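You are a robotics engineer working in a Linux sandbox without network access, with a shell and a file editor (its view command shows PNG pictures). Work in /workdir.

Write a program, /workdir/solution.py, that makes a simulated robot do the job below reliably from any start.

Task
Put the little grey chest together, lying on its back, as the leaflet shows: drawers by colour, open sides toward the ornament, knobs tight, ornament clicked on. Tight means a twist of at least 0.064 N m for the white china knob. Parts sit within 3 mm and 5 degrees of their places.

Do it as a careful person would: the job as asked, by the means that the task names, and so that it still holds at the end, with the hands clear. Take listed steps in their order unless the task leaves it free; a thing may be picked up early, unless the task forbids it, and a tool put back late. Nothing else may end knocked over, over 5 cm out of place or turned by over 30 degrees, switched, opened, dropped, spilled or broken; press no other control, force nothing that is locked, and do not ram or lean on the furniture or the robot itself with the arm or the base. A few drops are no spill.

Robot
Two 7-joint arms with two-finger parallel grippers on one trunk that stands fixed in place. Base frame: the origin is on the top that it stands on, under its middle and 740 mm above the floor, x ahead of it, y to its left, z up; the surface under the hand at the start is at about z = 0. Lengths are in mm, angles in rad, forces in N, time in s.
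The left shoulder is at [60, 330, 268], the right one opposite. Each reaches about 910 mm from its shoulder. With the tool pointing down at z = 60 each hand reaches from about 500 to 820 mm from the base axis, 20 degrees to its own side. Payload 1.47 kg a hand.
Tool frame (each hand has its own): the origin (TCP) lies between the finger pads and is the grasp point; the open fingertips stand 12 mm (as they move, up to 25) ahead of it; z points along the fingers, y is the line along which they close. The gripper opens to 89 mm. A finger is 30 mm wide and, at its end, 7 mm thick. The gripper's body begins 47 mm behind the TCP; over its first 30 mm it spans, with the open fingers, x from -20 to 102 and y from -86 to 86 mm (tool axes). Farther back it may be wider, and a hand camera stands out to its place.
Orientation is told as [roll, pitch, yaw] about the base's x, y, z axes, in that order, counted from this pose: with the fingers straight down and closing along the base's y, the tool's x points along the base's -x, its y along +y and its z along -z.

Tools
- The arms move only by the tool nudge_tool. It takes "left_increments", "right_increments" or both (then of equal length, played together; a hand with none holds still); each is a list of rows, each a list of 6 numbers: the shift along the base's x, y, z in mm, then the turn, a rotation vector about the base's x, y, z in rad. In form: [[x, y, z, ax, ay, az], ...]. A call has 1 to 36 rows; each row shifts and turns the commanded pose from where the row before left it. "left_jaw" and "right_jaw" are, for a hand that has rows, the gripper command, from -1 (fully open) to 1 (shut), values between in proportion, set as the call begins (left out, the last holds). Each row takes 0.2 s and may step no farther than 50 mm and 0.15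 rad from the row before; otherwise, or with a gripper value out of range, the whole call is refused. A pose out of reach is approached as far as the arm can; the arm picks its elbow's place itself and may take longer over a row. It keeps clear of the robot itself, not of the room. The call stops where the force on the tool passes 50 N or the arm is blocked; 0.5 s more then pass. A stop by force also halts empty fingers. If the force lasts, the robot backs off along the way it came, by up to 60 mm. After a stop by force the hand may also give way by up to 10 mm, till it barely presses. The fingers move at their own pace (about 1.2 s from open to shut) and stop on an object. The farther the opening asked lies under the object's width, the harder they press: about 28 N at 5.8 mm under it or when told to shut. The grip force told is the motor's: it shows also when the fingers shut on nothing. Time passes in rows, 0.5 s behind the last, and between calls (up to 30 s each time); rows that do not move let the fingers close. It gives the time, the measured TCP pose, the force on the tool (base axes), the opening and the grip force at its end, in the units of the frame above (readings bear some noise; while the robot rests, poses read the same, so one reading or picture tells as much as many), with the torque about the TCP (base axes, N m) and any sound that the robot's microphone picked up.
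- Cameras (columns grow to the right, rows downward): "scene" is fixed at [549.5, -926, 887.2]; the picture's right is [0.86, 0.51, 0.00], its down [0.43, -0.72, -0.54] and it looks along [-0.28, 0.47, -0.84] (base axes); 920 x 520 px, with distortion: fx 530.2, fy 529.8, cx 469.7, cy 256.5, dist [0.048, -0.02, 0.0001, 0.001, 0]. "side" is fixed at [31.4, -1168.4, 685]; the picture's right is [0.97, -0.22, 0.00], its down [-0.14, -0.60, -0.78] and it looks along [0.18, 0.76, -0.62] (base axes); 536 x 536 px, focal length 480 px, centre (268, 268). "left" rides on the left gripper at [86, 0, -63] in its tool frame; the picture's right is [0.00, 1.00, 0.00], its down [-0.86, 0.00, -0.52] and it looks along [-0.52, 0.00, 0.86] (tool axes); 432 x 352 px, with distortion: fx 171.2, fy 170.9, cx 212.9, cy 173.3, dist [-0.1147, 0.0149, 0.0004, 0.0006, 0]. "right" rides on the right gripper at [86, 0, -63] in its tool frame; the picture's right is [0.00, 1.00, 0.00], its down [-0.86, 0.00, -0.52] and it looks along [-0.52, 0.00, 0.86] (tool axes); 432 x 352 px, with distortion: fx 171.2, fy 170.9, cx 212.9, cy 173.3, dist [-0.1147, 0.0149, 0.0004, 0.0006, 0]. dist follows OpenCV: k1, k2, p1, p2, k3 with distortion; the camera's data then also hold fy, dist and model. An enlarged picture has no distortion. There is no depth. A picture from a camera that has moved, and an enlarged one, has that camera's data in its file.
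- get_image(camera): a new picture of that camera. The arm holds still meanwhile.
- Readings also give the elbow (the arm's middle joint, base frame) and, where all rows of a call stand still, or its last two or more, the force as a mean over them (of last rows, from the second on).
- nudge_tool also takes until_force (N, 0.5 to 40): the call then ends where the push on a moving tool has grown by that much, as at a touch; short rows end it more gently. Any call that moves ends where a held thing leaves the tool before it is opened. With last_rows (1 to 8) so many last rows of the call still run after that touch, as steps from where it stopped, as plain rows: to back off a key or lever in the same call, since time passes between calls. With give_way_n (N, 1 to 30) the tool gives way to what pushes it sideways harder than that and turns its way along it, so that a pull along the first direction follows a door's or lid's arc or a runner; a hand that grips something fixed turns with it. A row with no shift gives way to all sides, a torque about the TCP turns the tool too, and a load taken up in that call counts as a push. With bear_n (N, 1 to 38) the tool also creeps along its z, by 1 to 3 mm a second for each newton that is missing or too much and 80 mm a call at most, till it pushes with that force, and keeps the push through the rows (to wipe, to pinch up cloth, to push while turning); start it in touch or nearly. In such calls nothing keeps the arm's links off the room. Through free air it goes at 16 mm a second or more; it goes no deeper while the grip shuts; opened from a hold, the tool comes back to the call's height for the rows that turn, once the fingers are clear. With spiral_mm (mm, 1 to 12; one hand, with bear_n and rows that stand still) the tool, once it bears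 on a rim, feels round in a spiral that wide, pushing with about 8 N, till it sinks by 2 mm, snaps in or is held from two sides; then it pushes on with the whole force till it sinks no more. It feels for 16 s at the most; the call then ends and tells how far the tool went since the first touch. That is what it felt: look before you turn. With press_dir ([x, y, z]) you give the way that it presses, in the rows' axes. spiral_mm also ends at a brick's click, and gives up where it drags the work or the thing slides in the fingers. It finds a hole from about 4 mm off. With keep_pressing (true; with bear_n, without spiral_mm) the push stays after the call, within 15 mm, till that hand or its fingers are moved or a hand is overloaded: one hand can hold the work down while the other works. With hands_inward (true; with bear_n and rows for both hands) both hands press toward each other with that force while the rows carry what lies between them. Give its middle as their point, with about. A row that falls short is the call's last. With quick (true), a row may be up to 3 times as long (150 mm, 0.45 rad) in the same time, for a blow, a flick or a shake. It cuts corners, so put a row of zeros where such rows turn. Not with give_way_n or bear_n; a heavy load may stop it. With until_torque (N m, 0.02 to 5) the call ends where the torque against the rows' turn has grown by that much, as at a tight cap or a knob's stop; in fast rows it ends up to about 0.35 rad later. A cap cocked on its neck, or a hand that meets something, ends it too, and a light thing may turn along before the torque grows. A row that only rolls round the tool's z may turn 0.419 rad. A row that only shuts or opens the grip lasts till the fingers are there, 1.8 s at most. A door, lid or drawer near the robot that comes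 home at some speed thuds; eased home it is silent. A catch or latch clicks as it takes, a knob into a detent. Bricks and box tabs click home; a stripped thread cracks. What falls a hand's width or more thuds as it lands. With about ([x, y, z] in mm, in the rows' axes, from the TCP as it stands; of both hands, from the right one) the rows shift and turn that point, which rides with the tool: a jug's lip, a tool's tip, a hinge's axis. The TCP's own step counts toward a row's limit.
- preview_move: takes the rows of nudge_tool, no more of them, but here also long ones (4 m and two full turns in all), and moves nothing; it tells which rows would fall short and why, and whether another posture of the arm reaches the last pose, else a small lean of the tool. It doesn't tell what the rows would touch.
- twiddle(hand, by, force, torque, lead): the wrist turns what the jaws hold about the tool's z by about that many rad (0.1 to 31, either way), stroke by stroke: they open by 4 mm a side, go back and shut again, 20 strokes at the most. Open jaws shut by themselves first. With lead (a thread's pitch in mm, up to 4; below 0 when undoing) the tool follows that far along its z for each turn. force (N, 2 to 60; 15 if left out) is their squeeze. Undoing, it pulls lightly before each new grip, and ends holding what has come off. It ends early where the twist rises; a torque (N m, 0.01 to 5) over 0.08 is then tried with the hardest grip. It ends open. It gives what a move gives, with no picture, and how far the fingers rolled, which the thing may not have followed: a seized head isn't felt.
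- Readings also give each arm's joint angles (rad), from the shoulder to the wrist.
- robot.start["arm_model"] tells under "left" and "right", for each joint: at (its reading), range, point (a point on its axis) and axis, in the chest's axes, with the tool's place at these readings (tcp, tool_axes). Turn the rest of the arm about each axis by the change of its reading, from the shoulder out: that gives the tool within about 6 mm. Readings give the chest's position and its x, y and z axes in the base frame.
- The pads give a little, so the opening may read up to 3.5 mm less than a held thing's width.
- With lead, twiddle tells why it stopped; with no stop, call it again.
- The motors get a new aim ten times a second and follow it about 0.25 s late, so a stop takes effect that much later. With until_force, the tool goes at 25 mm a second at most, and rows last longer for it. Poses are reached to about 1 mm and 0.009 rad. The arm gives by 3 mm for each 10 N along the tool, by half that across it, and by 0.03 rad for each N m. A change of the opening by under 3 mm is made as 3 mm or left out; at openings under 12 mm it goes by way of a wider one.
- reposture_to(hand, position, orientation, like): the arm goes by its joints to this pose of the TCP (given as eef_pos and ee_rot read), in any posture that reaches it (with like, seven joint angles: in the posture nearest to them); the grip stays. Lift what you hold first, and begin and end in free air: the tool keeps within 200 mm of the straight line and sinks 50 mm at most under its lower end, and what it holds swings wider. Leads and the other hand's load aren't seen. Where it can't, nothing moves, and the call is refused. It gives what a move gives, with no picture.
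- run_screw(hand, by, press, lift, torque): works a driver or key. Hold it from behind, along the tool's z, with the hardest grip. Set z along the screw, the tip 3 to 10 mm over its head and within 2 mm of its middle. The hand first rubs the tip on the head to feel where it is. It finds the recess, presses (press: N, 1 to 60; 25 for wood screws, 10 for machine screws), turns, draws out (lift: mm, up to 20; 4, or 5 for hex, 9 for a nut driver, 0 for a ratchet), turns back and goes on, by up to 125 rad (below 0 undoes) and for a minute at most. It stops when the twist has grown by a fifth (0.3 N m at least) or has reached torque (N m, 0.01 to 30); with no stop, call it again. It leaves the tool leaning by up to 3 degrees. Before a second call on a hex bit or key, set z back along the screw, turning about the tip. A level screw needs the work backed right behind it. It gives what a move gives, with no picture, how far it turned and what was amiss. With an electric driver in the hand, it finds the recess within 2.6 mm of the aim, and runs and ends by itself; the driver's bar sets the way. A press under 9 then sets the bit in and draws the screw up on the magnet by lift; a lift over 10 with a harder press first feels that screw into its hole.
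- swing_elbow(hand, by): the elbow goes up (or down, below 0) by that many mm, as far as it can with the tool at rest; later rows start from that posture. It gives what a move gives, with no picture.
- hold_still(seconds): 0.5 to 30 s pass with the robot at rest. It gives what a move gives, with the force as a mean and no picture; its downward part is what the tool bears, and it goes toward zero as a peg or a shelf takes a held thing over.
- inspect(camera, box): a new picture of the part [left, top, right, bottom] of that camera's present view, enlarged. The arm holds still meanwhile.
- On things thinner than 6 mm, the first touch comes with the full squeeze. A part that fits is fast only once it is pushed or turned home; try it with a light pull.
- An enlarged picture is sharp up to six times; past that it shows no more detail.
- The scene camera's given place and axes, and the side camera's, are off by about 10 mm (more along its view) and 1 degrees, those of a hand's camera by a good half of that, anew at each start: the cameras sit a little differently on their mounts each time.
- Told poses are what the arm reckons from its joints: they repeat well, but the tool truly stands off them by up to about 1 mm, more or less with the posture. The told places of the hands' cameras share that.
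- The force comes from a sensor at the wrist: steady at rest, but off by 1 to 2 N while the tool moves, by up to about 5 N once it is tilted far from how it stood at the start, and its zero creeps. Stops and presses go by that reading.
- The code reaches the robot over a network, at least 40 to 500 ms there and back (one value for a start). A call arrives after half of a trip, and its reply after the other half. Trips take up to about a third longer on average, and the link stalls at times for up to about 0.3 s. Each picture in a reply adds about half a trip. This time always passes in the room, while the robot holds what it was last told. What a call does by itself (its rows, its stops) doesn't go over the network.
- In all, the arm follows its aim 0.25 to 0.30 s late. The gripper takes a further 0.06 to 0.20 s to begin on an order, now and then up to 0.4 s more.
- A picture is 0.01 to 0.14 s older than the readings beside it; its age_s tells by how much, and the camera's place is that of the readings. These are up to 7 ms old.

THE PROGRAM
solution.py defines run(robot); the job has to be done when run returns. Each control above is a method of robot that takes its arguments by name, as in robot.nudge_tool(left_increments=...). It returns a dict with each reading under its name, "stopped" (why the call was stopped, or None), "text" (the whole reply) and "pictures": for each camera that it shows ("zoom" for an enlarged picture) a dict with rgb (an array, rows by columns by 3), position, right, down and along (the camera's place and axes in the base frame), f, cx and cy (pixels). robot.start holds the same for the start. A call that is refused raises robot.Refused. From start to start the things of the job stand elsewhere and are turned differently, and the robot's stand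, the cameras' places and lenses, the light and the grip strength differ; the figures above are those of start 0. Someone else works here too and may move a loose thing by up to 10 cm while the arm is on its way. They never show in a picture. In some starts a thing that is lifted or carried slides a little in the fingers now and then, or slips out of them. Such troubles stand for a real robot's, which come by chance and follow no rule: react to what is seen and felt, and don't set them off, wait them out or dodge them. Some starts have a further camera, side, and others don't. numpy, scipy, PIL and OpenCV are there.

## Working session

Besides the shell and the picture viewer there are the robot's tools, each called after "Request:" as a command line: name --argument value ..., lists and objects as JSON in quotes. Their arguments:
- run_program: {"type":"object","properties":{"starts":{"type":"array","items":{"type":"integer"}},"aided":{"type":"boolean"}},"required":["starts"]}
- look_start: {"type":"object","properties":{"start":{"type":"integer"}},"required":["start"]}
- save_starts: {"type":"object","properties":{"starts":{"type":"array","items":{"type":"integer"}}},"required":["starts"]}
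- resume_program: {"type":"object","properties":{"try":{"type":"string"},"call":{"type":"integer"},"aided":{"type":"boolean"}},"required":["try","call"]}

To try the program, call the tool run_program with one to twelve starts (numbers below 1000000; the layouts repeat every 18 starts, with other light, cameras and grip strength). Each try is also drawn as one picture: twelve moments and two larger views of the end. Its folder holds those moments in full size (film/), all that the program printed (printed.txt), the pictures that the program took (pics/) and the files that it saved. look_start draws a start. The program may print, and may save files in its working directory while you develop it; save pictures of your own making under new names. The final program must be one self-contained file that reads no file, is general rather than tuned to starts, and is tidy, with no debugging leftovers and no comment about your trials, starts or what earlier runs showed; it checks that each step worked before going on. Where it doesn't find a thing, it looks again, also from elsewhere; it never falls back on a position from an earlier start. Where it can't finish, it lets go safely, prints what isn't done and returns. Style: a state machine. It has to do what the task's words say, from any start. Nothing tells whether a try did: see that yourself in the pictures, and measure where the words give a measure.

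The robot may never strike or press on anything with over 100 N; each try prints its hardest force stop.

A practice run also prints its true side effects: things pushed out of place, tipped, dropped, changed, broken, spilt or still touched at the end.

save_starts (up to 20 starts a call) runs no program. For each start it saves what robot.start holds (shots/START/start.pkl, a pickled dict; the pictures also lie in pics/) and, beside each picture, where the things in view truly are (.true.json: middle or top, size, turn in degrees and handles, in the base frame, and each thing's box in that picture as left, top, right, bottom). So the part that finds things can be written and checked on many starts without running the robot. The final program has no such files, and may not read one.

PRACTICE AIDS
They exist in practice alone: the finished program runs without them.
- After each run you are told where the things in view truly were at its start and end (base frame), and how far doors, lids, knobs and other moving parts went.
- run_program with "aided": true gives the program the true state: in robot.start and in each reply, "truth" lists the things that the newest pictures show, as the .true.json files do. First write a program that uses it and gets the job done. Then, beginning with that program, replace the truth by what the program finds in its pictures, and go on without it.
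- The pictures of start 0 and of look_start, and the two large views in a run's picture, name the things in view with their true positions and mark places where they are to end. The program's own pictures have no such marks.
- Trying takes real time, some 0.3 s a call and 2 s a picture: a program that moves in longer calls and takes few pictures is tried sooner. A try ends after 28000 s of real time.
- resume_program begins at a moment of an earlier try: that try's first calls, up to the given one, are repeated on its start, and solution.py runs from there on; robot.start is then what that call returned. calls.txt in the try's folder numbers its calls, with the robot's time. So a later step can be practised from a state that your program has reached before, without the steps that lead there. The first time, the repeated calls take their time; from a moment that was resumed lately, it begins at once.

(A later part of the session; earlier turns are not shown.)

Request:
run_program --starts '[54,55,56,57,58,59,60,61,62,63,64,65]' --aided false

```text
start 54: the program ran to its end; ended at 2468 s after 777 calls; force stops 0; side effects: none; picture: runs/026_start54/film.png
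truly, at the start (base frame, mm): little grey chest middle [373.0, -365.0, 39.0], turned -4.0 degrees; long divider middle [457.0, -676.0, 41.0], turned -101.0 degrees; short divider middle [379.0, -661.0, 41.0], turned -101.0 degrees; short divider middle [418.0, -669.0, 41.0], turned -101.0 degrees; small pink drawer middle [458.0, -122.0, 40.0], turned 87.0 degrees; small yellow drawer middle [104.0, -208.0, 40.0], turned 21.0 degrees; small green drawer middle [368.0, -54.0, 40.0], turned 95.0 degrees; small teal drawer middle [543.0, -26.0, 40.0], turned 175.0 degrees; small blue drawer middle [200.0, -187.0, 40.0], turned 50.0 degrees; small purple drawer middle [339.0, -139.0, 40.0], turned -55.0 degrees; white china knob middle [143.0, -429.0, 13.0], turned -29.0 degrees; white china knob middle [262.0, -511.0, 13.0], turned 70.0 degrees; white china knob middle [100.0, -634.0, 13.0], turned 110.0 degrees; white china knob middle [381.0, -527.0, 13.0], turned -53.0 degrees; white china knob middle [203.0, -613.0, 13.0], turned -53.0 degrees; white china knob middle [254.0, -613.0, 13.0], turned -124.0 degrees
truly, at the end (base frame, mm): little grey chest middle [373.0, -365.0, 39.0], turned -5.0 degrees; long divider middle [372.0, -372.0, 38.0], turned -5.0 degrees; short divider middle [340.0, -370.0, 38.0], turned -95.0 degrees; short divider middle [404.0, -375.0, 38.0], turned -95.0 degrees; small pink drawer middle [311.0, -339.0, 45.0], turned -5.0 degrees; small yellow drawer middle [374.0, -344.0, 45.0], turned -4.0 degrees; small green drawer middle [438.0, -349.0, 45.0], turned -4.0 degrees; small teal drawer middle [306.0, -395.0, 45.0], turned -3.0 degrees; small blue drawer middle [370.0, -400.0, 45.0], turned -4.0 degrees; small purple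 drawer middle [433.0, -405.0, 45.0], turned -4.0 degrees; white china knob middle [374.0, -344.0, 88.0], turned 147.0 degrees; white china knob middle [370.0, -400.0, 88.0], turned 95.0 degrees; white china knob middle [306.0, -395.0, 88.0], turned 167.0 degrees; white china knob middle [438.0, -349.0, 88.0], turned -26.0 degrees; white china knob middle [433.0, -405.0, 88.0], turned 2.0 degrees; white china knob middle [311.0, -339.0, 88.0], turned -68.0 degrees
PICK: the pink drawer left the fingers
PICK: the teal drawer left the fingers
The chest is put together.
real time 3103 calls 777

start 55: the program ran to its end; ended at 2514 s after 723 calls; force stops 0; side effects: none; picture: runs/026_start55/film.png
truly, at the start (base frame, mm): little grey chest middle [296.0, 204.0, 39.0], turned -84.0 degrees; long divider middle [447.0, -2.0, 41.0], turned -72.0 degrees; short divider middle [371.0, -27.0, 41.0], turned -72.0 degrees; short divider middle [409.0, -15.0, 41.0], turned -72.0 degrees; small pink drawer middle [442.0, 444.0, 40.0], turned -110.0 degrees; small yellow drawer middle [209.0, 439.0, 40.0], turned -24.0 degrees; small green drawer middle [311.0, 519.0, 40.0], turned -94.0 degrees; small teal drawer middle [383.0, 565.0, 40.0], turned -175.0 degrees; small blue drawer middle [175.0, 532.0, 40.0], turned 6.0 degrees; small purple drawer middle [360.0, 415.0, 40.0], turned -69.0 degrees; white china knob middle [94.0, 217.0, 13.0], turned -6.0 degrees; white china knob middle [47.0, 109.0, 13.0], turned 45.0 degrees; white china knob middle [260.0, -131.0, 13.0], turned 138.0 degrees; white china knob middle [251.0, 40.0, 13.0], turned -95.0 degrees; white china knob middle [195.0, 51.0, 13.0], turned -119.0 degrees; white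 china knob middle [262.0, -26.0, 13.0], turned 14.0 degrees
truly, at the end (base frame, mm): little grey chest middle [297.0, 205.0, 39.0], turned -85.0 degrees; long divider middle [290.0, 204.0, 38.0], turned -85.0 degrees; short divider middle [293.0, 172.0, 38.0], turned 5.0 degrees; short divider middle [287.0, 236.0, 38.0], turned 5.0 degrees; small pink drawer middle [312.0, 271.0, 45.0], turned -84.0 degrees; small yellow drawer middle [318.0, 207.0, 45.0], turned -85.0 degrees; small green drawer middle [324.0, 143.0, 45.0], turned -84.0 degrees; small teal drawer middle [257.0, 265.0, 45.0], turned -85.0 degrees; small blue drawer middle [262.0, 202.0, 45.0], turned -85.0 degrees; small purple drawer middle [268.0, 138.0, 45.0], turned -85.0 degrees; white china knob middle [262.0, 202.0, 88.0], turned -179.0 degrees; white china knob middle [312.0, 271.0, 88.0], turned 139.0 degrees; white china knob middle [324.0, 143.0, 88.0], turned 175.0 degrees; white china knob middle [268.0, 138.0, 88.0], turned -60.0 degrees; white china knob middle [257.0, 265.0, 88.0], turned -114.0 degrees; white china knob middle [318.0, 207.0, 88.0], turned 49.0 degrees
PICK: the left arm finds no way across
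SET_ASIDE: the right arm finds no way across
SET_ASIDE: the right arm finds no way across
SET_ASIDE: the right arm finds no way across
SET_ASIDE: the right arm finds no way across
SET_ASIDE: the right arm finds no way across
The chest is put together.
real time 3071 calls 723

start 56: the program ran to its end; ended at 2237 s after 642 calls; force stops 0; side effects: none; picture: runs/026_start56/film.png
truly, at the start (base frame, mm): little grey chest middle [288.0, 216.0, 39.0], turned 0.0 degrees; long divider middle [465.0, -21.0, 41.0], turned -101.0 degrees; short divider middle [387.0, -6.0, 41.0], turned -101.0 degrees; short divider middle [426.0, -14.0, 41.0], turned -101.0 degrees; small pink drawer middle [457.0, 410.0, 40.0], turned 30.0 degrees; small yellow drawer middle [139.0, 470.0, 40.0], turned -20.0 degrees; small green drawer middle [349.0, 522.0, 40.0], turned 33.0 degrees; small teal drawer middle [514.0, 507.0, 40.0], turned -15.0 degrees; small blue drawer middle [249.0, 533.0, 40.0], turned -107.0 degrees; small purple drawer middle [350.0, 369.0, 40.0], turned -30.0 degrees; white china knob middle [188.0, 2.0, 13.0], turned -124.0 degrees; white china knob middle [135.0, -19.0, 13.0], turned -145.0 degrees; white china knob middle [298.0, -102.0, 13.0], turned -24.0 degrees; white china knob middle [207.0, 66.0, 13.0], turned -165.0 degrees; white china knob middle [310.0, -26.0, 13.0], turned -98.0 degrees; white china knob middle [269.0, 33.0, 13.0], turned 170.0 degrees
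truly, at the end (base frame, mm): little grey chest middle [289.0, 218.0, 39.0], turned 0.0 degrees; long divider middle [289.0, 211.0, 38.0], turned 0.0 degrees; short divider middle [321.0, 211.0, 38.0], turned -90.0 degrees; short divider middle [257.0, 211.0, 38.0], turned -90.0 degrees; small pink drawer middle [225.0, 240.0, 45.0], turned 0.0 degrees; small yellow drawer middle [289.0, 239.0, 45.0], turned 0.0 degrees; small green drawer middle [353.0, 239.0, 45.0], turned 0.0 degrees; small teal drawer middle [225.0, 184.0, 45.0], turned 1.0 degrees; small blue drawer middle [289.0, 183.0, 45.0], turned 1.0 degrees; small purple drawer middle [353.0, 183.0, 45.0], turned 1.0 degrees; white china knob middle [289.0, 239.0, 88.0], turned -64.0 degrees; white china knob middle [225.0, 184.0, 88.0], turned -112.0 degrees; white china knob middle [353.0, 183.0, 88.0], turned 7.0 degrees; white china knob middle [289.0, 183.0, 88.0], turned -134.0 degrees; white china knob middle [225.0, 240.0, 88.0], turned -67.0 degrees; white china knob middle [353.0, 239.0, 88.0], turned -160.0 degrees
The chest is put together.
real time 2862 calls 642

start 57: the program did not end by itself; ended at 109 s after 54 calls; force stops 0; side effects: none; picture: runs/026_start57/film.png
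truly, at the start (base frame, mm): little grey chest middle [278.0, 201.0, 39.0], turned -89.0 degrees; long divider middle [427.0, -65.0, 41.0], turned -91.0 degrees; short divider middle [347.0, -63.0, 41.0], turned -91.0 degrees; short divider middle [387.0, -64.0, 41.0], turned -91.0 degrees; small pink drawer middle [391.0, 397.0, 40.0], turned -108.0 degrees; small yellow drawer middle [219.0, 372.0, 40.0], turned -137.0 degrees; small green drawer middle [314.0, 534.0, 40.0], turned -54.0 degrees; small teal drawer middle [442.0, 522.0, 40.0], turned 84.0 degrees; small blue drawer middle [141.0, 477.0, 40.0], turned 159.0 degrees; small purple drawer middle [307.0, 430.0, 40.0], turned -110.0 degrees; white china knob middle [112.0, 138.0, 13.0], turned 155.0 degrees; white china knob middle [216.0, 46.0, 13.0], turned -72.0 degrees; white china knob middle [151.0, -115.0, 13.0], turned 29.0 degrees; white china knob middle [412.0, 156.0, 13.0], turned -105.0 degrees; white china knob middle [270.0, 24.0, 13.0], turned 4.0 degrees; white china knob middle [261.0, -117.0, 13.0], turned 5.0 degrees
truly, at the end (base frame, mm): little grey chest middle [278.0, 201.0, 39.0], turned -89.0 degrees; long divider middle [427.0, -65.0, 41.0], turned -91.0 degrees; short divider middle [347.0, -63.0, 41.0], turned -91.0 degrees; short divider middle [387.0, -64.0, 41.0], turned -91.0 degrees; small pink drawer middle [391.0, 397.0, 40.0], turned -108.0 degrees; small yellow drawer middle [219.0, 372.0, 40.0], turned -137.0 degrees; small green drawer middle [314.0, 534.0, 40.0], turned -54.0 degrees; small teal drawer middle [442.0, 522.0, 40.0], turned 84.0 degrees; small blue drawer middle [141.0, 477.0, 40.0], turned 159.0 degrees; small purple drawer middle [307.0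, 430.0, 40.0], turned -110.0 degrees; white china knob middle [112.0, 138.0, 13.0], turned 155.0 degrees; white china knob middle [216.0, 46.0, 13.0], turned -72.0 degrees; white china knob middle [151.0, -115.0, 13.0], turned 29.0 degrees; white china knob middle [412.0, 156.0, 13.0], turned -105.0 degrees; white china knob middle [270.0, 24.0, 13.0], turned 4.0 degrees; white china knob middle [261.0, -117.0, 13.0], turned 5.0 degrees

start 58: the program ran to its end; ended at 2666 s after 836 calls; force stops 0; side effects: none; picture: runs/026_start58/film.png
truly, at the start (base frame, mm): little grey chest middle [329.0, -251.0, 39.0], turned -90.0 degrees; long divider middle [447.0, -540.0, 41.0], turned -85.0 degrees; short divider middle [367.0, -547.0, 41.0], turned -85.0 degrees; short divider middle [407.0, -544.0, 41.0], turned -85.0 degrees; small pink drawer middle [431.0, -93.0, 40.0], turned 88.0 degrees; small yellow drawer middle [113.0, -218.0, 40.0], turned -45.0 degrees; small green drawer middle [208.0, -57.0, 40.0], turned -102.0 degrees; small teal drawer middle [331.0, 43.0, 40.0], turned 128.0 degrees; small blue drawer middle [109.0, -84.0, 40.0], turned 71.0 degrees; small purple drawer middle [345.0, -40.0, 40.0], turned -86.0 degrees; white china knob middle [185.0, -365.0, 13.0], turned 172.0 degrees; white china knob middle [115.0, -511.0, 13.0], turned 10.0 degrees; white china knob middle [162.0, -558.0, 13.0], turned 99.0 degrees; white china knob middle [302.0, -396.0, 13.0], turned 131.0 degrees; white china knob middle [218.0, -493.0, 13.0], turned -85.0 degrees; white china knob middle [307.0, -611.0, 13.0], turned -28.0 degrees
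truly, at the end (base frame, mm): little grey chest middle [330.0, -252.0, 39.0], turned -91.0 degrees; long divider middle [323.0, -252.0, 38.0], turned -91.0 degrees; short divider middle [322.0, -284.0, 38.0], turned 179.0 degrees; short divider middle [323.0, -220.0, 38.0], turned -1.0 degrees; small pink drawer middle [352.0, -188.0, 45.0], turned -90.0 degrees; small yellow drawer middle [351.0, -252.0, 45.0], turned -91.0 degrees; small green drawer middle [350.0, -316.0, 45.0], turned -90.0 degrees; small teal drawer middle [296.0, -187.0, 45.0], turned -91.0 degrees; small blue drawer middle [295.0, -251.0, 45.0], turned -90.0 degrees; small purple drawer middle [294.0, -315.0, 45.0], turned -90.0 degrees; white china knob middle [294.0, -315.0, 88.0], turned 112.0 degrees; white china knob middle [295.0, -251.0, 88.0], turned -110.0 degrees; white china knob middle [352.0, -188.0, 88.0], turned -170.0 degrees; white china knob middle [296.0, -187.0, 88.0], turned -110.0 degrees; white china knob middle [351.0, -252.0, 88.0], turned -85.0 degrees; white china knob middle [350.0, -316.0, 88.0], turned 33.0 degrees
INSERT: the right short divider does not go in
The chest is put together.
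real time 3239 calls 836

start 59: the program ran to its end; ended at 2392 s after 722 calls; force stops 0; side effects: none; picture: runs/026_start59/film.png
truly, at the start (base frame, mm): little grey chest middle [296.0, 29.0, 39.0], turned -79.0 degrees; long divider middle [463.0, -205.0, 41.0], turned -99.0 degrees; short divider middle [384.0, -192.0, 41.0], turned -99.0 degrees; short divider middle [424.0, -199.0, 41.0], turned -99.0 degrees; small pink drawer middle [459.0, 160.0, 40.0], turned -26.0 degrees; small yellow drawer middle [216.0, 218.0, 40.0], turned -80.0 degrees; small green drawer middle [315.0, 250.0, 40.0], turned 99.0 degrees; small teal drawer middle [443.0, 369.0, 40.0], turned 17.0 degrees; small blue drawer middle [215.0, 330.0, 40.0], turned 166.0 degrees; small purple drawer middle [436.0, 274.0, 40.0], turned -134.0 degrees; white china knob middle [102.0, -80.0, 13.0], turned -171.0 degrees; white china knob middle [177.0, -236.0, 13.0], turned -93.0 degrees; white china knob middle [193.0, -317.0, 13.0], turned -138.0 degrees; white china knob middle [303.0, -159.0, 13.0], turned -69.0 degrees; white china knob middle [240.0, -184.0, 13.0], turned -68.0 degrees; white china knob middle [352.0, -292.0, 13.0], turned 178.0 degrees
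truly, at the end (base frame, mm): little grey chest middle [297.0, 30.0, 39.0], turned -80.0 degrees; long divider middle [291.0, 29.0, 38.0], turned -80.0 degrees; short divider middle [296.0, -3.0, 38.0], turned 10.0 degrees; short divider middle [285.0, 60.0, 38.0], turned 10.0 degrees; small pink drawer middle [307.0, 97.0, 45.0], turned -79.0 degrees; small yellow drawer middle [318.0, 34.0, 45.0], turned -79.0 degrees; small green drawer middle [329.0, -29.0, 45.0], turned -79.0 degrees; small teal drawer middle [252.0, 87.0, 45.0], turned -79.0 degrees; small blue drawer middle [263.0, 24.0, 45.0], turned -80.0 degrees; small purple drawer middle [275.0, -38.0, 45.0], turned -80.0 degrees; white china knob middle [252.0, 87.0, 88.0], turned -134.0 degrees; white china knob middle [329.0, -29.0, 88.0], turned -83.0 degrees; white china knob middle [263.0, 24.0, 88.0], turned 88.0 degrees; white china knob middle [318.0, 34.0, 88.0], turned -57.0 degrees; white china knob middle [275.0, -38.0, 88.0], turned -58.0 degrees; white china knob middle [307.0, 97.0, 88.0], turned -137.0 degrees
PICK: the left hand fell short: stopped in row 8 (left hand): the force on the tool changed by as much as was asked; the commanded pose now lies on the row's line, as far along as the tool got
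PICK: the purple drawer lies otherwise than it did
The chest is put together.
real time 2951 calls 722

start 60: the program ran to its end; ended at 2581 s after 798 calls; force stops 0; side effects: none; picture: runs/026_start60/film.png
truly, at the start (base frame, mm): little grey chest middle [321.0, -406.0, 39.0], turned 175.0 degrees; long divider middle [468.0, -663.0, 41.0], turned -85.0 degrees; short divider middle [388.0, -671.0, 41.0], turned -85.0 degrees; short divider middle [428.0, -667.0, 41.0], turned -85.0 degrees; small pink drawer middle [432.0, -235.0, 40.0], turned -92.0 degrees; small yellow drawer middle [222.0, -240.0, 40.0], turned 31.0 degrees; small green drawer middle [310.0, -83.0, 40.0], turned 109.0 degrees; small teal drawer middle [478.0, -108.0, 40.0], turned 10.0 degrees; small blue drawer middle [107.0, -173.0, 40.0], turned -64.0 degrees; small purple drawer middle [327.0, -185.0, 40.0], turned -89.0 degrees; white china knob middle [121.0, -463.0, 13.0], turned -85.0 degrees; white china knob middle [168.0, -641.0, 13.0], turned 35.0 degrees; white china knob middle [210.0, -567.0, 13.0], turned 166.0 degrees; white china knob middle [397.0, -566.0, 13.0], turned 109.0 degrees; white china knob middle [276.0, -570.0, 13.0], turned 78.0 degrees; white china knob middle [350.0, -758.0, 13.0], turned -36.0 degrees
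truly, at the end (base frame, mm): little grey chest middle [322.0, -406.0, 39.0], turned 174.0 degrees; long divider middle [322.0, -399.0, 38.0], turned 174.0 degrees; short divider middle [290.0, -396.0, 38.0], turned -96.0 degrees; short divider middle [354.0, -402.0, 38.0], turned -96.0 degrees; small pink drawer middle [383.0, -433.0, 45.0], turned 175.0 degrees; small yellow drawer middle [320.0, -427.0, 45.0], turned 175.0 degrees; small green drawer middle [256.0, -421.0, 45.0], turned 174.0 degrees; small teal drawer middle [389.0, -377.0, 45.0], turned 176.0 degrees; small blue drawer middle [325.0, -371.0, 45.0], turned 174.0 degrees; small purple drawer middle [262.0, -365.0, 45.0], turned 175.0 degrees; white china knob middle [325.0, -371.0, 88.0], turned 148.0 degrees; white china knob middle [389.0, -377.0, 88.0], turned 91.0 degrees; white china knob middle [262.0, -365.0, 88.0], turned -138.0 degrees; white china knob middle [383.0, -433.0, 88.0], turned 134.0 degrees; white china knob middle [320.0, -427.0, 88.0], turned 103.0 degrees; white china knob middle [256.0, -421.0, 88.0], turned -11.0 degrees
PICK: the fingers closed to 0 mm, not on the yellow drawer
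PICK: the pink drawer left the fingers
PICK: the pink drawer left the fingers
PICK: the purple drawer lies otherwise than it did
The chest is put together.
real time 3068 calls 798

start 61: the program ran to its end; ended at 2372 s after 661 calls; force stops 0; side effects: none; picture: runs/026_start61/film.png
truly, at the start (base frame, mm): little grey chest middle [359.0, 128.0, 39.0], turned -47.0 degrees; long divider middle [453.0, -156.0, 41.0], turned -102.0 degrees; short divider middle [375.0, -140.0, 41.0], turned -102.0 degrees; short divider middle [414.0, -148.0, 41.0], turned -102.0 degrees; small pink drawer middle [382.0, 331.0, 40.0], turned -81.0 degrees; small yellow drawer middle [192.0, 323.0, 40.0], turned -72.0 degrees; small green drawer middle [357.0, 436.0, 40.0], turned -14.0 degrees; small teal drawer middle [448.0, 454.0, 40.0], turned -149.0 degrees; small blue drawer middle [179.0, 441.0, 40.0], turned 85.0 degrees; small purple drawer middle [276.0, 346.0, 40.0], turned -14.0 degrees; white china knob middle [167.0, 49.0, 13.0], turned -73.0 degrees; white china knob middle [72.0, -90.0, 13.0], turned -93.0 degrees; white china knob middle [118.0, -143.0, 13.0], turned -100.0 degrees; white china knob middle [181.0, -38.0, 13.0], turned -126.0 degrees; white china knob middle [368.0, -43.0, 13.0], turned -174.0 degrees; white china knob middle [305.0, -95.0, 13.0], turned 68.0 degrees
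truly, at the end (base frame, mm): little grey chest middle [358.0, 130.0, 39.0], turned -48.0 degrees; long divider middle [354.0, 125.0, 38.0], turned -48.0 degrees; short divider middle [332.0, 148.0, 38.0], turned -138.0 degrees; short divider middle [375.0, 101.0, 38.0], turned -138.0 degrees; small pink drawer middle [331.0, 191.0, 45.0], turned -47.0 degrees; small yellow drawer middle [374.0, 144.0, 45.0], turned -47.0 degrees; small green drawer middle [417.0, 96.0, 45.0], turned -47.0 degrees; small teal drawer middle [290.0, 154.0, 45.0], turned -46.0 degrees; small blue drawer middle [333.0, 106.0, 45.0], turned -47.0 degrees; small purple drawer middle [376.0, 59.0, 45.0], turned -47.0 degrees; white china knob middle [417.0, 96.0, 88.0], turned -30.0 degrees; white china knob middle [290.0, 154.0, 88.0], turned 11.0 degrees; white china knob middle [333.0, 106.0, 88.0], turned -57.0 degrees; white china knob middle [331.0, 191.0, 88.0], turned -83.0 degrees; white china knob middle [376.0, 59.0, 88.0], turned -130.0 degrees; white china knob middle [374.0, 144.0, 88.0], turned 111.0 degrees
The chest is put together.
real time 3033 calls 661

start 62: the program ran to its end; ended at 2267 s after 697 calls; force stops 0; side effects: none; picture: runs/026_start62/film.png
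truly, at the start (base frame, mm): little grey chest middle [323.0, -251.0, 39.0], turned -176.0 degrees; long divider middle [415.0, -448.0, 41.0], turned -56.0 degrees; short divider middle [348.0, -492.0, 41.0], turned -56.0 degrees; short divider middle [382.0, -470.0, 41.0], turned -56.0 degrees; small pink drawer middle [417.0, -104.0, 40.0], turned -69.0 degrees; small yellow drawer middle [84.0, -163.0, 40.0], turned -133.0 degrees; small green drawer middle [198.0, -76.0, 40.0], turned 107.0 degrees; small teal drawer middle [301.0, 44.0, 40.0], turned -92.0 degrees; small blue drawer middle [165.0, 37.0, 40.0], turned -11.0 degrees; small purple drawer middle [307.0, -92.0, 40.0], turned -107.0 degrees; white china knob middle [166.0, -451.0, 13.0], turned -136.0 degrees; white china knob middle [131.0, -536.0, 13.0], turned 53.0 degrees; white china knob middle [200.0, -651.0, 13.0], turned 177.0 degrees; white china knob middle [151.0, -385.0, 13.0], turned -2.0 degrees; white china knob middle [272.0, -402.0, 13.0], turned -77.0 degrees; white china knob middle [251.0, -536.0, 13.0], turned -92.0 degrees
truly, at the end (base frame, mm): little grey chest middle [324.0, -251.0, 39.0], turned -177.0 degrees; long divider middle [323.0, -244.0, 38.0], turned 3.0 degrees; short divider middle [291.0, -245.0, 38.0], turned -87.0 degrees; short divider middle [355.0, -242.0, 38.0], turned -87.0 degrees; small pink drawer middle [389.0, -268.0, 45.0], turned -176.0 degrees; small yellow drawer middle [325.0, -272.0, 45.0], turned -176.0 degrees; small green drawer middle [261.0, -275.0, 45.0], turned -177.0 degrees; small teal drawer middle [386.0, -213.0, 45.0], turned -175.0 degrees; small blue drawer middle [322.0, -216.0, 45.0], turned -176.0 degrees; small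 purple drawer middle [258.0, -220.0, 45.0], turned -176.0 degrees; white china knob middle [389.0, -268.0, 88.0], turned -133.0 degrees; white china knob middle [386.0, -213.0, 88.0], turned -89.0 degrees; white china knob middle [258.0, -220.0, 88.0], turned -88.0 degrees; white china knob middle [325.0, -272.0, 88.0], turned 31.0 degrees; white china knob middle [322.0, -216.0, 88.0], turned -100.0 degrees; white china knob middle [261.0, -275.0, 88.0], turned -28.0 degrees
The chest is put together.
real time 2733 calls 697

start 63: the program did not end by itself; ended at 97 s after 51 calls; force stops 0; side effects: none; picture: runs/026_start63/film.png
truly, at the start (base frame, mm): little grey chest middle [316.0, -23.0, 39.0], turned -93.0 degrees; long divider middle [426.0, -285.0, 41.0], turned -88.0 degrees; short divider middle [346.0, -288.0, 41.0], turned -88.0 degrees; short divider middle [386.0, -287.0, 41.0], turned -88.0 degrees; small pink drawer middle [404.0, 156.0, 40.0], turned -89.0 degrees; small yellow drawer middle [113.0, 78.0, 40.0], turned 53.0 degrees; small green drawer middle [270.0, 281.0, 40.0], turned -18.0 degrees; small teal drawer middle [459.0, 280.0, 40.0], turned 67.0 degrees; small blue drawer middle [200.0, 159.0, 40.0], turned 7.0 degrees; small purple drawer middle [314.0, 160.0, 40.0], turned -82.0 degrees; white china knob middle [241.0, -209.0, 13.0], turned -139.0 degrees; white china knob middle [79.0, -97.0, 13.0], turned -105.0 degrees; white china knob middle [176.0, -158.0, 13.0], turned 168.0 degrees; white china knob middle [335.0, -171.0, 13.0], turned -4.0 degrees; white china knob middle [284.0, -258.0, 13.0], turned 0.0 degrees; white china knob middle [265.0, -340.0, 13.0], turned -115.0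 degrees
truly, at the end (base frame, mm): little grey chest middle [316.0, -23.0, 39.0], turned -93.0 degrees; long divider middle [426.0, -285.0, 41.0], turned -88.0 degrees; short divider middle [346.0, -288.0, 41.0], turned -88.0 degrees; short divider middle [386.0, -287.0, 41.0], turned -88.0 degrees; small pink drawer middle [404.0, 156.0, 40.0], turned -89.0 degrees; small yellow drawer middle [113.0, 78.0, 40.0], turned 53.0 degrees; small green drawer middle [270.0, 281.0, 40.0], turned -18.0 degrees; small teal drawer middle [459.0, 280.0, 40.0], turned 67.0 degrees; small blue drawer middle [200.0, 159.0, 40.0], turned 7.0 degrees; small purple drawer middle [314.0, 160.0, 40.0], turned -82.0 degrees; white china knob middle [241.0, -209.0, 13.0], turned -139.0 degrees; white china knob middle [79.0, -97.0, 13.0], turned -105.0 degrees; white china knob middle [176.0, -158.0, 13.0], turned 168.0 degrees; white china knob middle [335.0, -171.0, 13.0], turned -4.0 degrees; white china knob middle [284.0, -258.0, 13.0], turned 0.0 degrees; white china knob middle [265.0, -340.0, 13.0], turned -115.0 degrees

start 64: the program ran to its end; ended at 2296 s after 725 calls; force stops 0; side effects: none; picture: runs/026_start64/film.png
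truly, at the start (base frame, mm): little grey chest middle [317.0, 32.0, 39.0], turned -89.0 degrees; long divider middle [423.0, -205.0, 41.0], turned -96.0 degrees; short divider middle [344.0, -197.0, 41.0], turned -96.0 degrees; short divider middle [384.0, -201.0, 41.0], turned -96.0 degrees; small pink drawer middle [428.0, 203.0, 40.0], turned -84.0 degrees; small yellow drawer middle [121.0, 143.0, 40.0], turned -125.0 degrees; small green drawer middle [382.0, 346.0, 40.0], turned -40.0 degrees; small teal drawer middle [533.0, 303.0, 40.0], turned -11.0 degrees; small blue drawer middle [293.0, 302.0, 40.0], turned 157.0 degrees; small purple drawer middle [325.0, 217.0, 40.0], turned -157.0 degrees; white china knob middle [90.0, -46.0, 13.0], turned -140.0 degrees; white china knob middle [34.0, -112.0, 13.0], turned -1.0 degrees; white china knob middle [226.0, -281.0, 13.0], turned -146.0 degrees; white china knob middle [181.0, -59.0, 13.0], turned 103.0 degrees; white china knob middle [182.0, -130.0, 13.0], turned 87.0 degrees; white china knob middle [373.0, -312.0, 13.0], turned -17.0 degrees
truly, at the end (base frame, mm): little grey chest middle [317.0, 32.0, 39.0], turned -89.0 degrees; long divider middle [310.0, 32.0, 38.0], turned -89.0 degrees; short divider middle [310.0, 0.0, 38.0], turned 1.0 degrees; short divider middle [310.0, 64.0, 38.0], turned 1.0 degrees; small pink drawer middle [338.0, 96.0, 45.0], turned -89.0 degrees; small yellow drawer middle [338.0, 33.0, 45.0], turned -89.0 degrees; small green drawer middle [339.0, -32.0, 45.0], turned -89.0 degrees; small teal drawer middle [281.0, 96.0, 45.0], turned -89.0 degrees; small blue drawer middle [282.0, 32.0, 45.0], turned -88.0 degrees; small purple drawer middle [283.0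, -32.0, 45.0], turned -88.0 degrees; white china knob middle [283.0, -32.0, 88.0], turned -167.0 degrees; white china knob middle [281.0, 96.0, 88.0], turned 31.0 degrees; white china knob middle [339.0, -32.0, 88.0], turned -115.0 degrees; white china knob middle [338.0, 33.0, 88.0], turned 134.0 degrees; white china knob middle [282.0, 32.0, 88.0], turned 119.0 degrees; white china knob middle [338.0, 96.0, 88.0], turned 44.0 degrees
SET_ASIDE: the left arm finds no way across
The chest is put together.
real time 2853 calls 725

start 65: the program ran to its end; ended at 2240 s after 696 calls; force stops 0; side effects: none; picture: runs/026_start65/film.png
truly, at the start (base frame, mm): little grey chest middle [320.0, 79.0, 39.0], turned 178.0 degrees; long divider middle [425.0, -235.0, 41.0], turned -90.0 degrees; short divider middle [345.0, -235.0, 41.0], turned -90.0 degrees; short divider middle [385.0, -235.0, 41.0], turned -90.0 degrees; small pink drawer middle [447.0, 225.0, 40.0], turned -153.0 degrees; small yellow drawer middle [147.0, 208.0, 40.0], turned -123.0 degrees; small green drawer middle [346.0, 309.0, 40.0], turned 96.0 degrees; small teal drawer middle [456.0, 364.0, 40.0], turned -155.0 degrees; small blue drawer middle [227.0, 303.0, 40.0], turned 127.0 degrees; small purple drawer middle [279.0, 214.0, 40.0], turned -88.0 degrees; white china knob middle [192.0, -175.0, 13.0], turned -141.0 degrees; white china knob middle [181.0, -244.0, 13.0], turned -103.0 degrees; white china knob middle [222.0, -323.0, 13.0], turned -145.0 degrees; white china knob middle [195.0, -120.0, 13.0], turned -135.0 degrees; white china knob middle [365.0, -105.0, 13.0], turned -156.0 degrees; white china knob middle [341.0, -380.0, 13.0], turned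 -166.0 degrees
truly, at the end (base frame, mm): little grey chest middle [320.0, 79.0, 39.0], turned 178.0 degrees; long divider middle [320.0, 86.0, 38.0], turned -2.0 degrees; short divider middle [352.0, 85.0, 38.0], turned -92.0 degrees; short divider middle [288.0, 87.0, 38.0], turned -92.0 degrees; small pink drawer middle [383.0, 56.0, 45.0], turned 178.0 degrees; small yellow drawer middle [319.0, 58.0, 45.0], turned 178.0 degrees; small green drawer middle [255.0, 60.0, 45.0], turned 179.0 degrees; small teal drawer middle [385.0, 112.0, 45.0], turned 179.0 degrees; small blue drawer middle [321.0, 114.0, 45.0], turned 179.0 degrees; small purple drawer middle [257.0, 116.0, 45.0], turned 178.0 degrees; white china knob middle [255.0, 60.0, 88.0], turned -112.0 degrees; white china knob middle [319.0, 58.0, 88.0], turned -73.0 degrees; white china knob middle [321.0, 114.0, 88.0], turned 95.0 degrees; white china knob middle [385.0, 112.0, 88.0], turned -105.0 degrees; white china knob middle [257.0, 116.0, 88.0], turned -128.0 degrees; white china knob middle [383.0, 56.0, 88.0], turned -107.0 degrees
The chest is put together.
real time 2767 calls 696
```

```bash
cd /workdir; for s in 57 63; do ls -la runs/026_start$s; cat runs/026_start$s/notes.txt | cut -c1-200; echo; cat runs/026_start$s/printed.txt | tail; tail -5 runs/026_start$s/calls.txt | cut -c1-300; tail -1 runs/026_start$s/log.jsonl | cut -c1-300; done; free -m; nproc
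```

```text
total 1740
drwxr-xr-x  4 agent agent    4096 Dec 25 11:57 .
drwxr-xr-x 92 agent agent    4096 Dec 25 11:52 ..
-rw-r--r--  1 agent agent    1176 Jan  1  1970 calls.txt
drwxr-xr-x  2 agent agent    4096 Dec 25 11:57 film
-rw-r--r--  1 agent agent 1547915 Jan  1  1970 film.png
-rw-r--r--  1 agent agent   78036 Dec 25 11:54 log.jsonl
-rw-r--r--  1 agent agent    1140 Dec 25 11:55 notes.txt
drwxr-xr-x  2 agent agent    4096 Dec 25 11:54 pics
-rw-r--r--  1 agent agent       0 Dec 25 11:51 printed.txt
-rw-r--r--  1 agent agent    3749 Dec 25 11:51 snaps.pkl
-rw-r--r--  1 agent agent  117611 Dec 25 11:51 solution.py
[0s n0 c0 r0] SURVEY 
   chest [0.531 0.454 0.285] [0.887 0.653]
   mount left 9 0.84 [ 6.03 -1.52  4.85] [ 6.9  7.1 -4.4] [270.52 200.8   -0.09]
   mount right 6 0.86 [ 6.91 -5.37 -4.28] [-2.7 11.7  8.2] [271.06 200.68  -0.04]
   find long divider [(0.52, 0.86, 203, [0.0, 0.0, 1.0])]
   find right short divider [(0.62, 0.83, 116, [0.0, 0.0, 1.0])]
   find left short divider [(0.59, 0.89, 127, [0.0, 0.0, 1.0])]
   find green drawer [(0.73, 0.9, 168, [0.0, 0.0, 1.0])]
   find yellow drawer [(0.78, 0.9, 181, [0.0, 0.0, 1.0])]
   find pink drawer [(0.8, 0.89, 152, [0.0, 0.0, 1.0])]
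   find purple drawer [(0.76, 0.88, 170, [0.0, 0.0, 1.0])]
   find blue drawer [(0.75, 0.85, 162, [0.0, 0.0, 1.0])]
   find teal drawer [(0.75, 0.86, 157, [0.0, 0.0, 1.0])]
   find green drawer's knob [(0.87, 0.75, 74, [0.0, 0.0, 1.0])]
   find yellow drawer's knob [(0.86, 0.82, 62, [0.0, 0.0, 1.0])]
   find pink drawer's knob [(0.84, 0.75, 72, [0.0, 0.0, 1.0])]
   find purple drawer's knob [(0.84, 0.79, 71, [0.0, 0.0, 1.0])]
   find blue drawer's knob [(0.8, 0.81, 71, [0.0, 0.0, 1.0])]
   find teal drawer's knob [(0.8, 0.86, 71, [0.0, 0.0, 1.0])]

50 100.6 s get_image
51 103.1 s reposture_to
52 103.2 s get_image
53 109.0 s reposture_to
54 109.1 s get_image
{"n": 54, "name": "get_image", "kw": {"camera": "right"}, "reply": {"stopped": null, "text": "taken", "taken": "", "pictures": {"right": {"position": [377.8, 166.6, 271.1], "right": [-0.3014, -0.9536, -0.0003], "down": [-0.8157, 0.2577, 0.5179], "along": [-0.4937, 0.1564, -0.8554], "f": 171.2, "cx":
total 1696
drwxr-xr-x  4 agent agent    4096 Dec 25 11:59 .
drwxr-xr-x 92 agent agent    4096 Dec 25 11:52 ..
-rw-r--r--  1 agent agent    1101 Jan  1  1970 calls.txt
drwxr-xr-x  2 agent agent    4096 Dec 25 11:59 film
-rw-r--r--  1 agent agent 1507322 Jan  1  1970 film.png
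-rw-r--r--  1 agent agent   74863 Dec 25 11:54 log.jsonl
-rw-r--r--  1 agent agent    1143 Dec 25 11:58 notes.txt
drwxr-xr-x  2 agent agent    4096 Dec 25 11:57 pics
-rw-r--r--  1 agent agent       0 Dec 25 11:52 printed.txt
-rw-r--r--  1 agent agent    3867 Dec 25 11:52 snaps.pkl
-rw-r--r--  1 agent agent  117611 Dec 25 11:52 solution.py
[0s n0 c0 r0] SURVEY 
   chest [0.612 0.519 0.396] [0.894 0.626]
   mount right 7 0.84 [ 5.1  -3.4   3.64] [-8.4  0.8  3.7] [310.29 -23.48  -0.08]
   mount left 7 0.85 [-0.17  3.03  5.34] [ 5.3 -2.2 -2.3] [309.38 -22.42  -0.07]
   find long divider [(0.56, 0.83, 214, [0.0, 0.0, 1.0])]
   find right short divider [(0.63, 0.73, 125, [0.0, 0.0, 1.0])]
   find left short divider [(0.57, 0.86, 125, [0.0, 0.0, 1.0])]
   find green drawer [(0.72, 0.92, 161, [0.0, 0.0, 1.0])]
   find yellow drawer [(0.79, 0.98, 146, [0.0, 0.0, 1.0])]
   find pink drawer [(0.82, 0.84, 172, [0.0, 0.0, 1.0])]
   find purple drawer [(0.77, 0.92, 174, [0.0, 0.0, 1.0])]
   find blue drawer [(0.81, 0.97, 146, [0.0, 0.0, 1.0])]
   find teal drawer [(0.76, 0.94, 170, [0.0, 0.0, 1.0])]
   find green drawer's knob [(0.9, 0.79, 75, [0.0, 0.0, 1.0])]
   find yellow drawer's knob [(0.9, 0.83, 75, [0.0, 0.0, 1.0])]
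   find pink drawer's knob [(0.85, 0.68, 74, [0.0, 0.0, 1.0])]
   find purple drawer's knob [(0.83, 0.85, 71, [0.0, 0.0, 1.0])]
   find blue drawer's knob [(0.81, 0.77, 73, [0.0, 0.0, 1.0])]
   find teal drawer's knob [(0.77, 0.78, 73, [0.0, 0.0, 1.0])]

47 88.7 s get_image
48 91.3 s reposture_to
49 91.4 s get_image
50 97.2 s reposture_to
51 97.3 s get_image
{"n": 51, "name": "get_image", "kw": {"camera": "left"}, "reply": {"stopped": null, "text": "taken", "taken": "", "pictures": {"left": {"position": [224.9, -93.7, 268.6], "right": [-0.6354, 0.7721, 0.0002], "down": [0.6596, 0.5427, 0.5199], "along": [0.4014, 0.3305, -0.8542], "f": 171.2, "cx": 212.9
               total        used        free      shared  buff/cache   available
Mem:            3984         380        3315          13         527        3603
Swap:              0           0           0
2
```

```bash
cd /workdir; for s in 55 64; do echo == $s; grep -n -B4 -A3 '!!!' runs/026_start$s/notes.txt | cut -c1-190; done
```

```text
== 55
243-   refused 3 [ 0.12 -0.65  0.87  2.04 -2.66 -1.56 -0.18] [ 0.34 -0.69  0.79  2.42 -2.65 -1.29 -0.2 ]
244-   refused 2 [ 0.24 -0.67  0.83  2.22 -2.66 -1.42 -0.18] [ 0.34 -0.69  0.79  2.42 -2.65 -1.29 -0.2 ]
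245-   refused 1 [ 0.29 -0.68  0.81  2.32 -2.66 -1.35 -0.19] [ 0.34 -0.69  0.79  2.42 -2.65 -1.29 -0.2 ]
246-   refused 0 [ 0.29 -0.68  0.81  2.32 -2.66 -1.35 -0.19] [ 0.31 -0.69  0.8   2.37 -2.65 -1.32 -0.19]
247:!!! PICK: the left arm finds no way across
248-[1270s n436 c424 r1713] RECOVER pink drawer's knob
249-[1270s n436 c424 r1714] PICK pink drawer's knob
250-   errand right [-2.95 -1.33 -1.2   1.9  -0.9   1.79 -1.4 ] 24 24 True [ 47. 112.   0.]
251-   seen 0.96 27 [-0.979 -2.512  0.     0.     0.     0.007]
252-   close 0.98 161 [ 0.134  0.586  0.263  0.    -0.001 -0.002]
253-   grip 23.7 [-0.04 -0.09 -0.22] [-0.1  1.4  1. ]
254-[1331s n456 c444 r1786] SET_ASIDE pink drawer's knob
255:!!! SET_ASIDE: the right arm finds no way across
256-[1331s n456 c444 r1794] RECOVER pink drawer's knob
257-[1331s n456 c444 r1794] REROUTE pink drawer's knob
258-[1331s n456 c444 r1796] SET_ASIDE pink drawer's knob
--
261-   refused 2 [-2.83 -0.5  -2.12  1.75  0.62  2.02 -3.  ] [-2.87 -1.19 -1.28  2.05  0.06  1.97 -2.42]
262-   refused 1 [-2.83 -0.5  -2.12  1.75  0.62  2.02 -3.  ] [-2.85 -0.84 -1.7   1.9   0.34  2.   -2.71]
263-   refused 1 [-2.86 -0.89 -1.67  1.9   0.32  1.99 -2.67] [-2.87 -1.19 -1.28  2.05  0.06  1.97 -2.42]
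264-   refused 0 [-2.86 -0.89 -1.67  1.9   0.32  1.99 -2.67] [-2.87 -1.04 -1.48  1.97  0.19  1.98 -2.55]
265:!!! SET_ASIDE: the right arm finds no way across
266-[1354s n466 c448 r1835] RECOVER pink drawer's knob
267-[1354s n466 c448 r1835] REROUTE pink drawer's knob
268-[1354s n466 c448 r1836] SET_ASIDE pink drawer's knob
269:!!! SET_ASIDE: the right arm finds no way across
270-[1354s n466 c448 r1847] RECOVER pink drawer's knob
271-[1354s n466 c448 r1847] REROUTE pink drawer's knob
272-[1354s n466 c448 r1848] SET_ASIDE pink drawer's knob
273:!!! SET_ASIDE: the right arm finds no way across
274-[1354s n466 c448 r1863] RECOVER pink drawer's knob
275-[1354s n466 c448 r1863] REROUTE pink drawer's knob
276-[1354s n466 c448 r1865] SET_ASIDE pink drawer's knob
277:!!! SET_ASIDE: the right arm finds no way across
278-[1354s n466 c448 r1877] RECOVER pink drawer's knob
279-[1354s n466 c448 r1877] REROUTE pink drawer's knob
280-[1354s n466 c448 r1878] SET_ASIDE pink drawer's knob
== 64
351-   refused 3 [-2.61  0.11 -2.72  1.94  0.6   1.69 -2.81] [-2.55 -0.24 -2.03  1.93  0.22  1.77 -2.36]
352-   refused 2 [-2.44 -0.05 -2.52  1.94  0.42  1.73 -2.6 ] [-2.55 -0.24 -2.03  1.93  0.22  1.77 -2.36]
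353-   refused 1 [-2.44 -0.05 -2.52  1.94  0.42  1.73 -2.6 ] [-2.49 -0.15 -2.28  1.93  0.32  1.75 -2.48]
354-   refused 0 [-2.39 -0.1  -2.48  1.93  0.38  1.74 -2.54] [-2.49 -0.15 -2.28  1.93  0.32  1.75 -2.48]
355:!!! SET_ASIDE: the left arm finds no way across
356-[1959s n631 c626 r2474] RECOVER teal drawer's knob
357-[1959s n631 c626 r2474] REROUTE teal drawer's knob
358-[1959s n631 c626 r2475] SET_ASIDE teal drawer's knob
```

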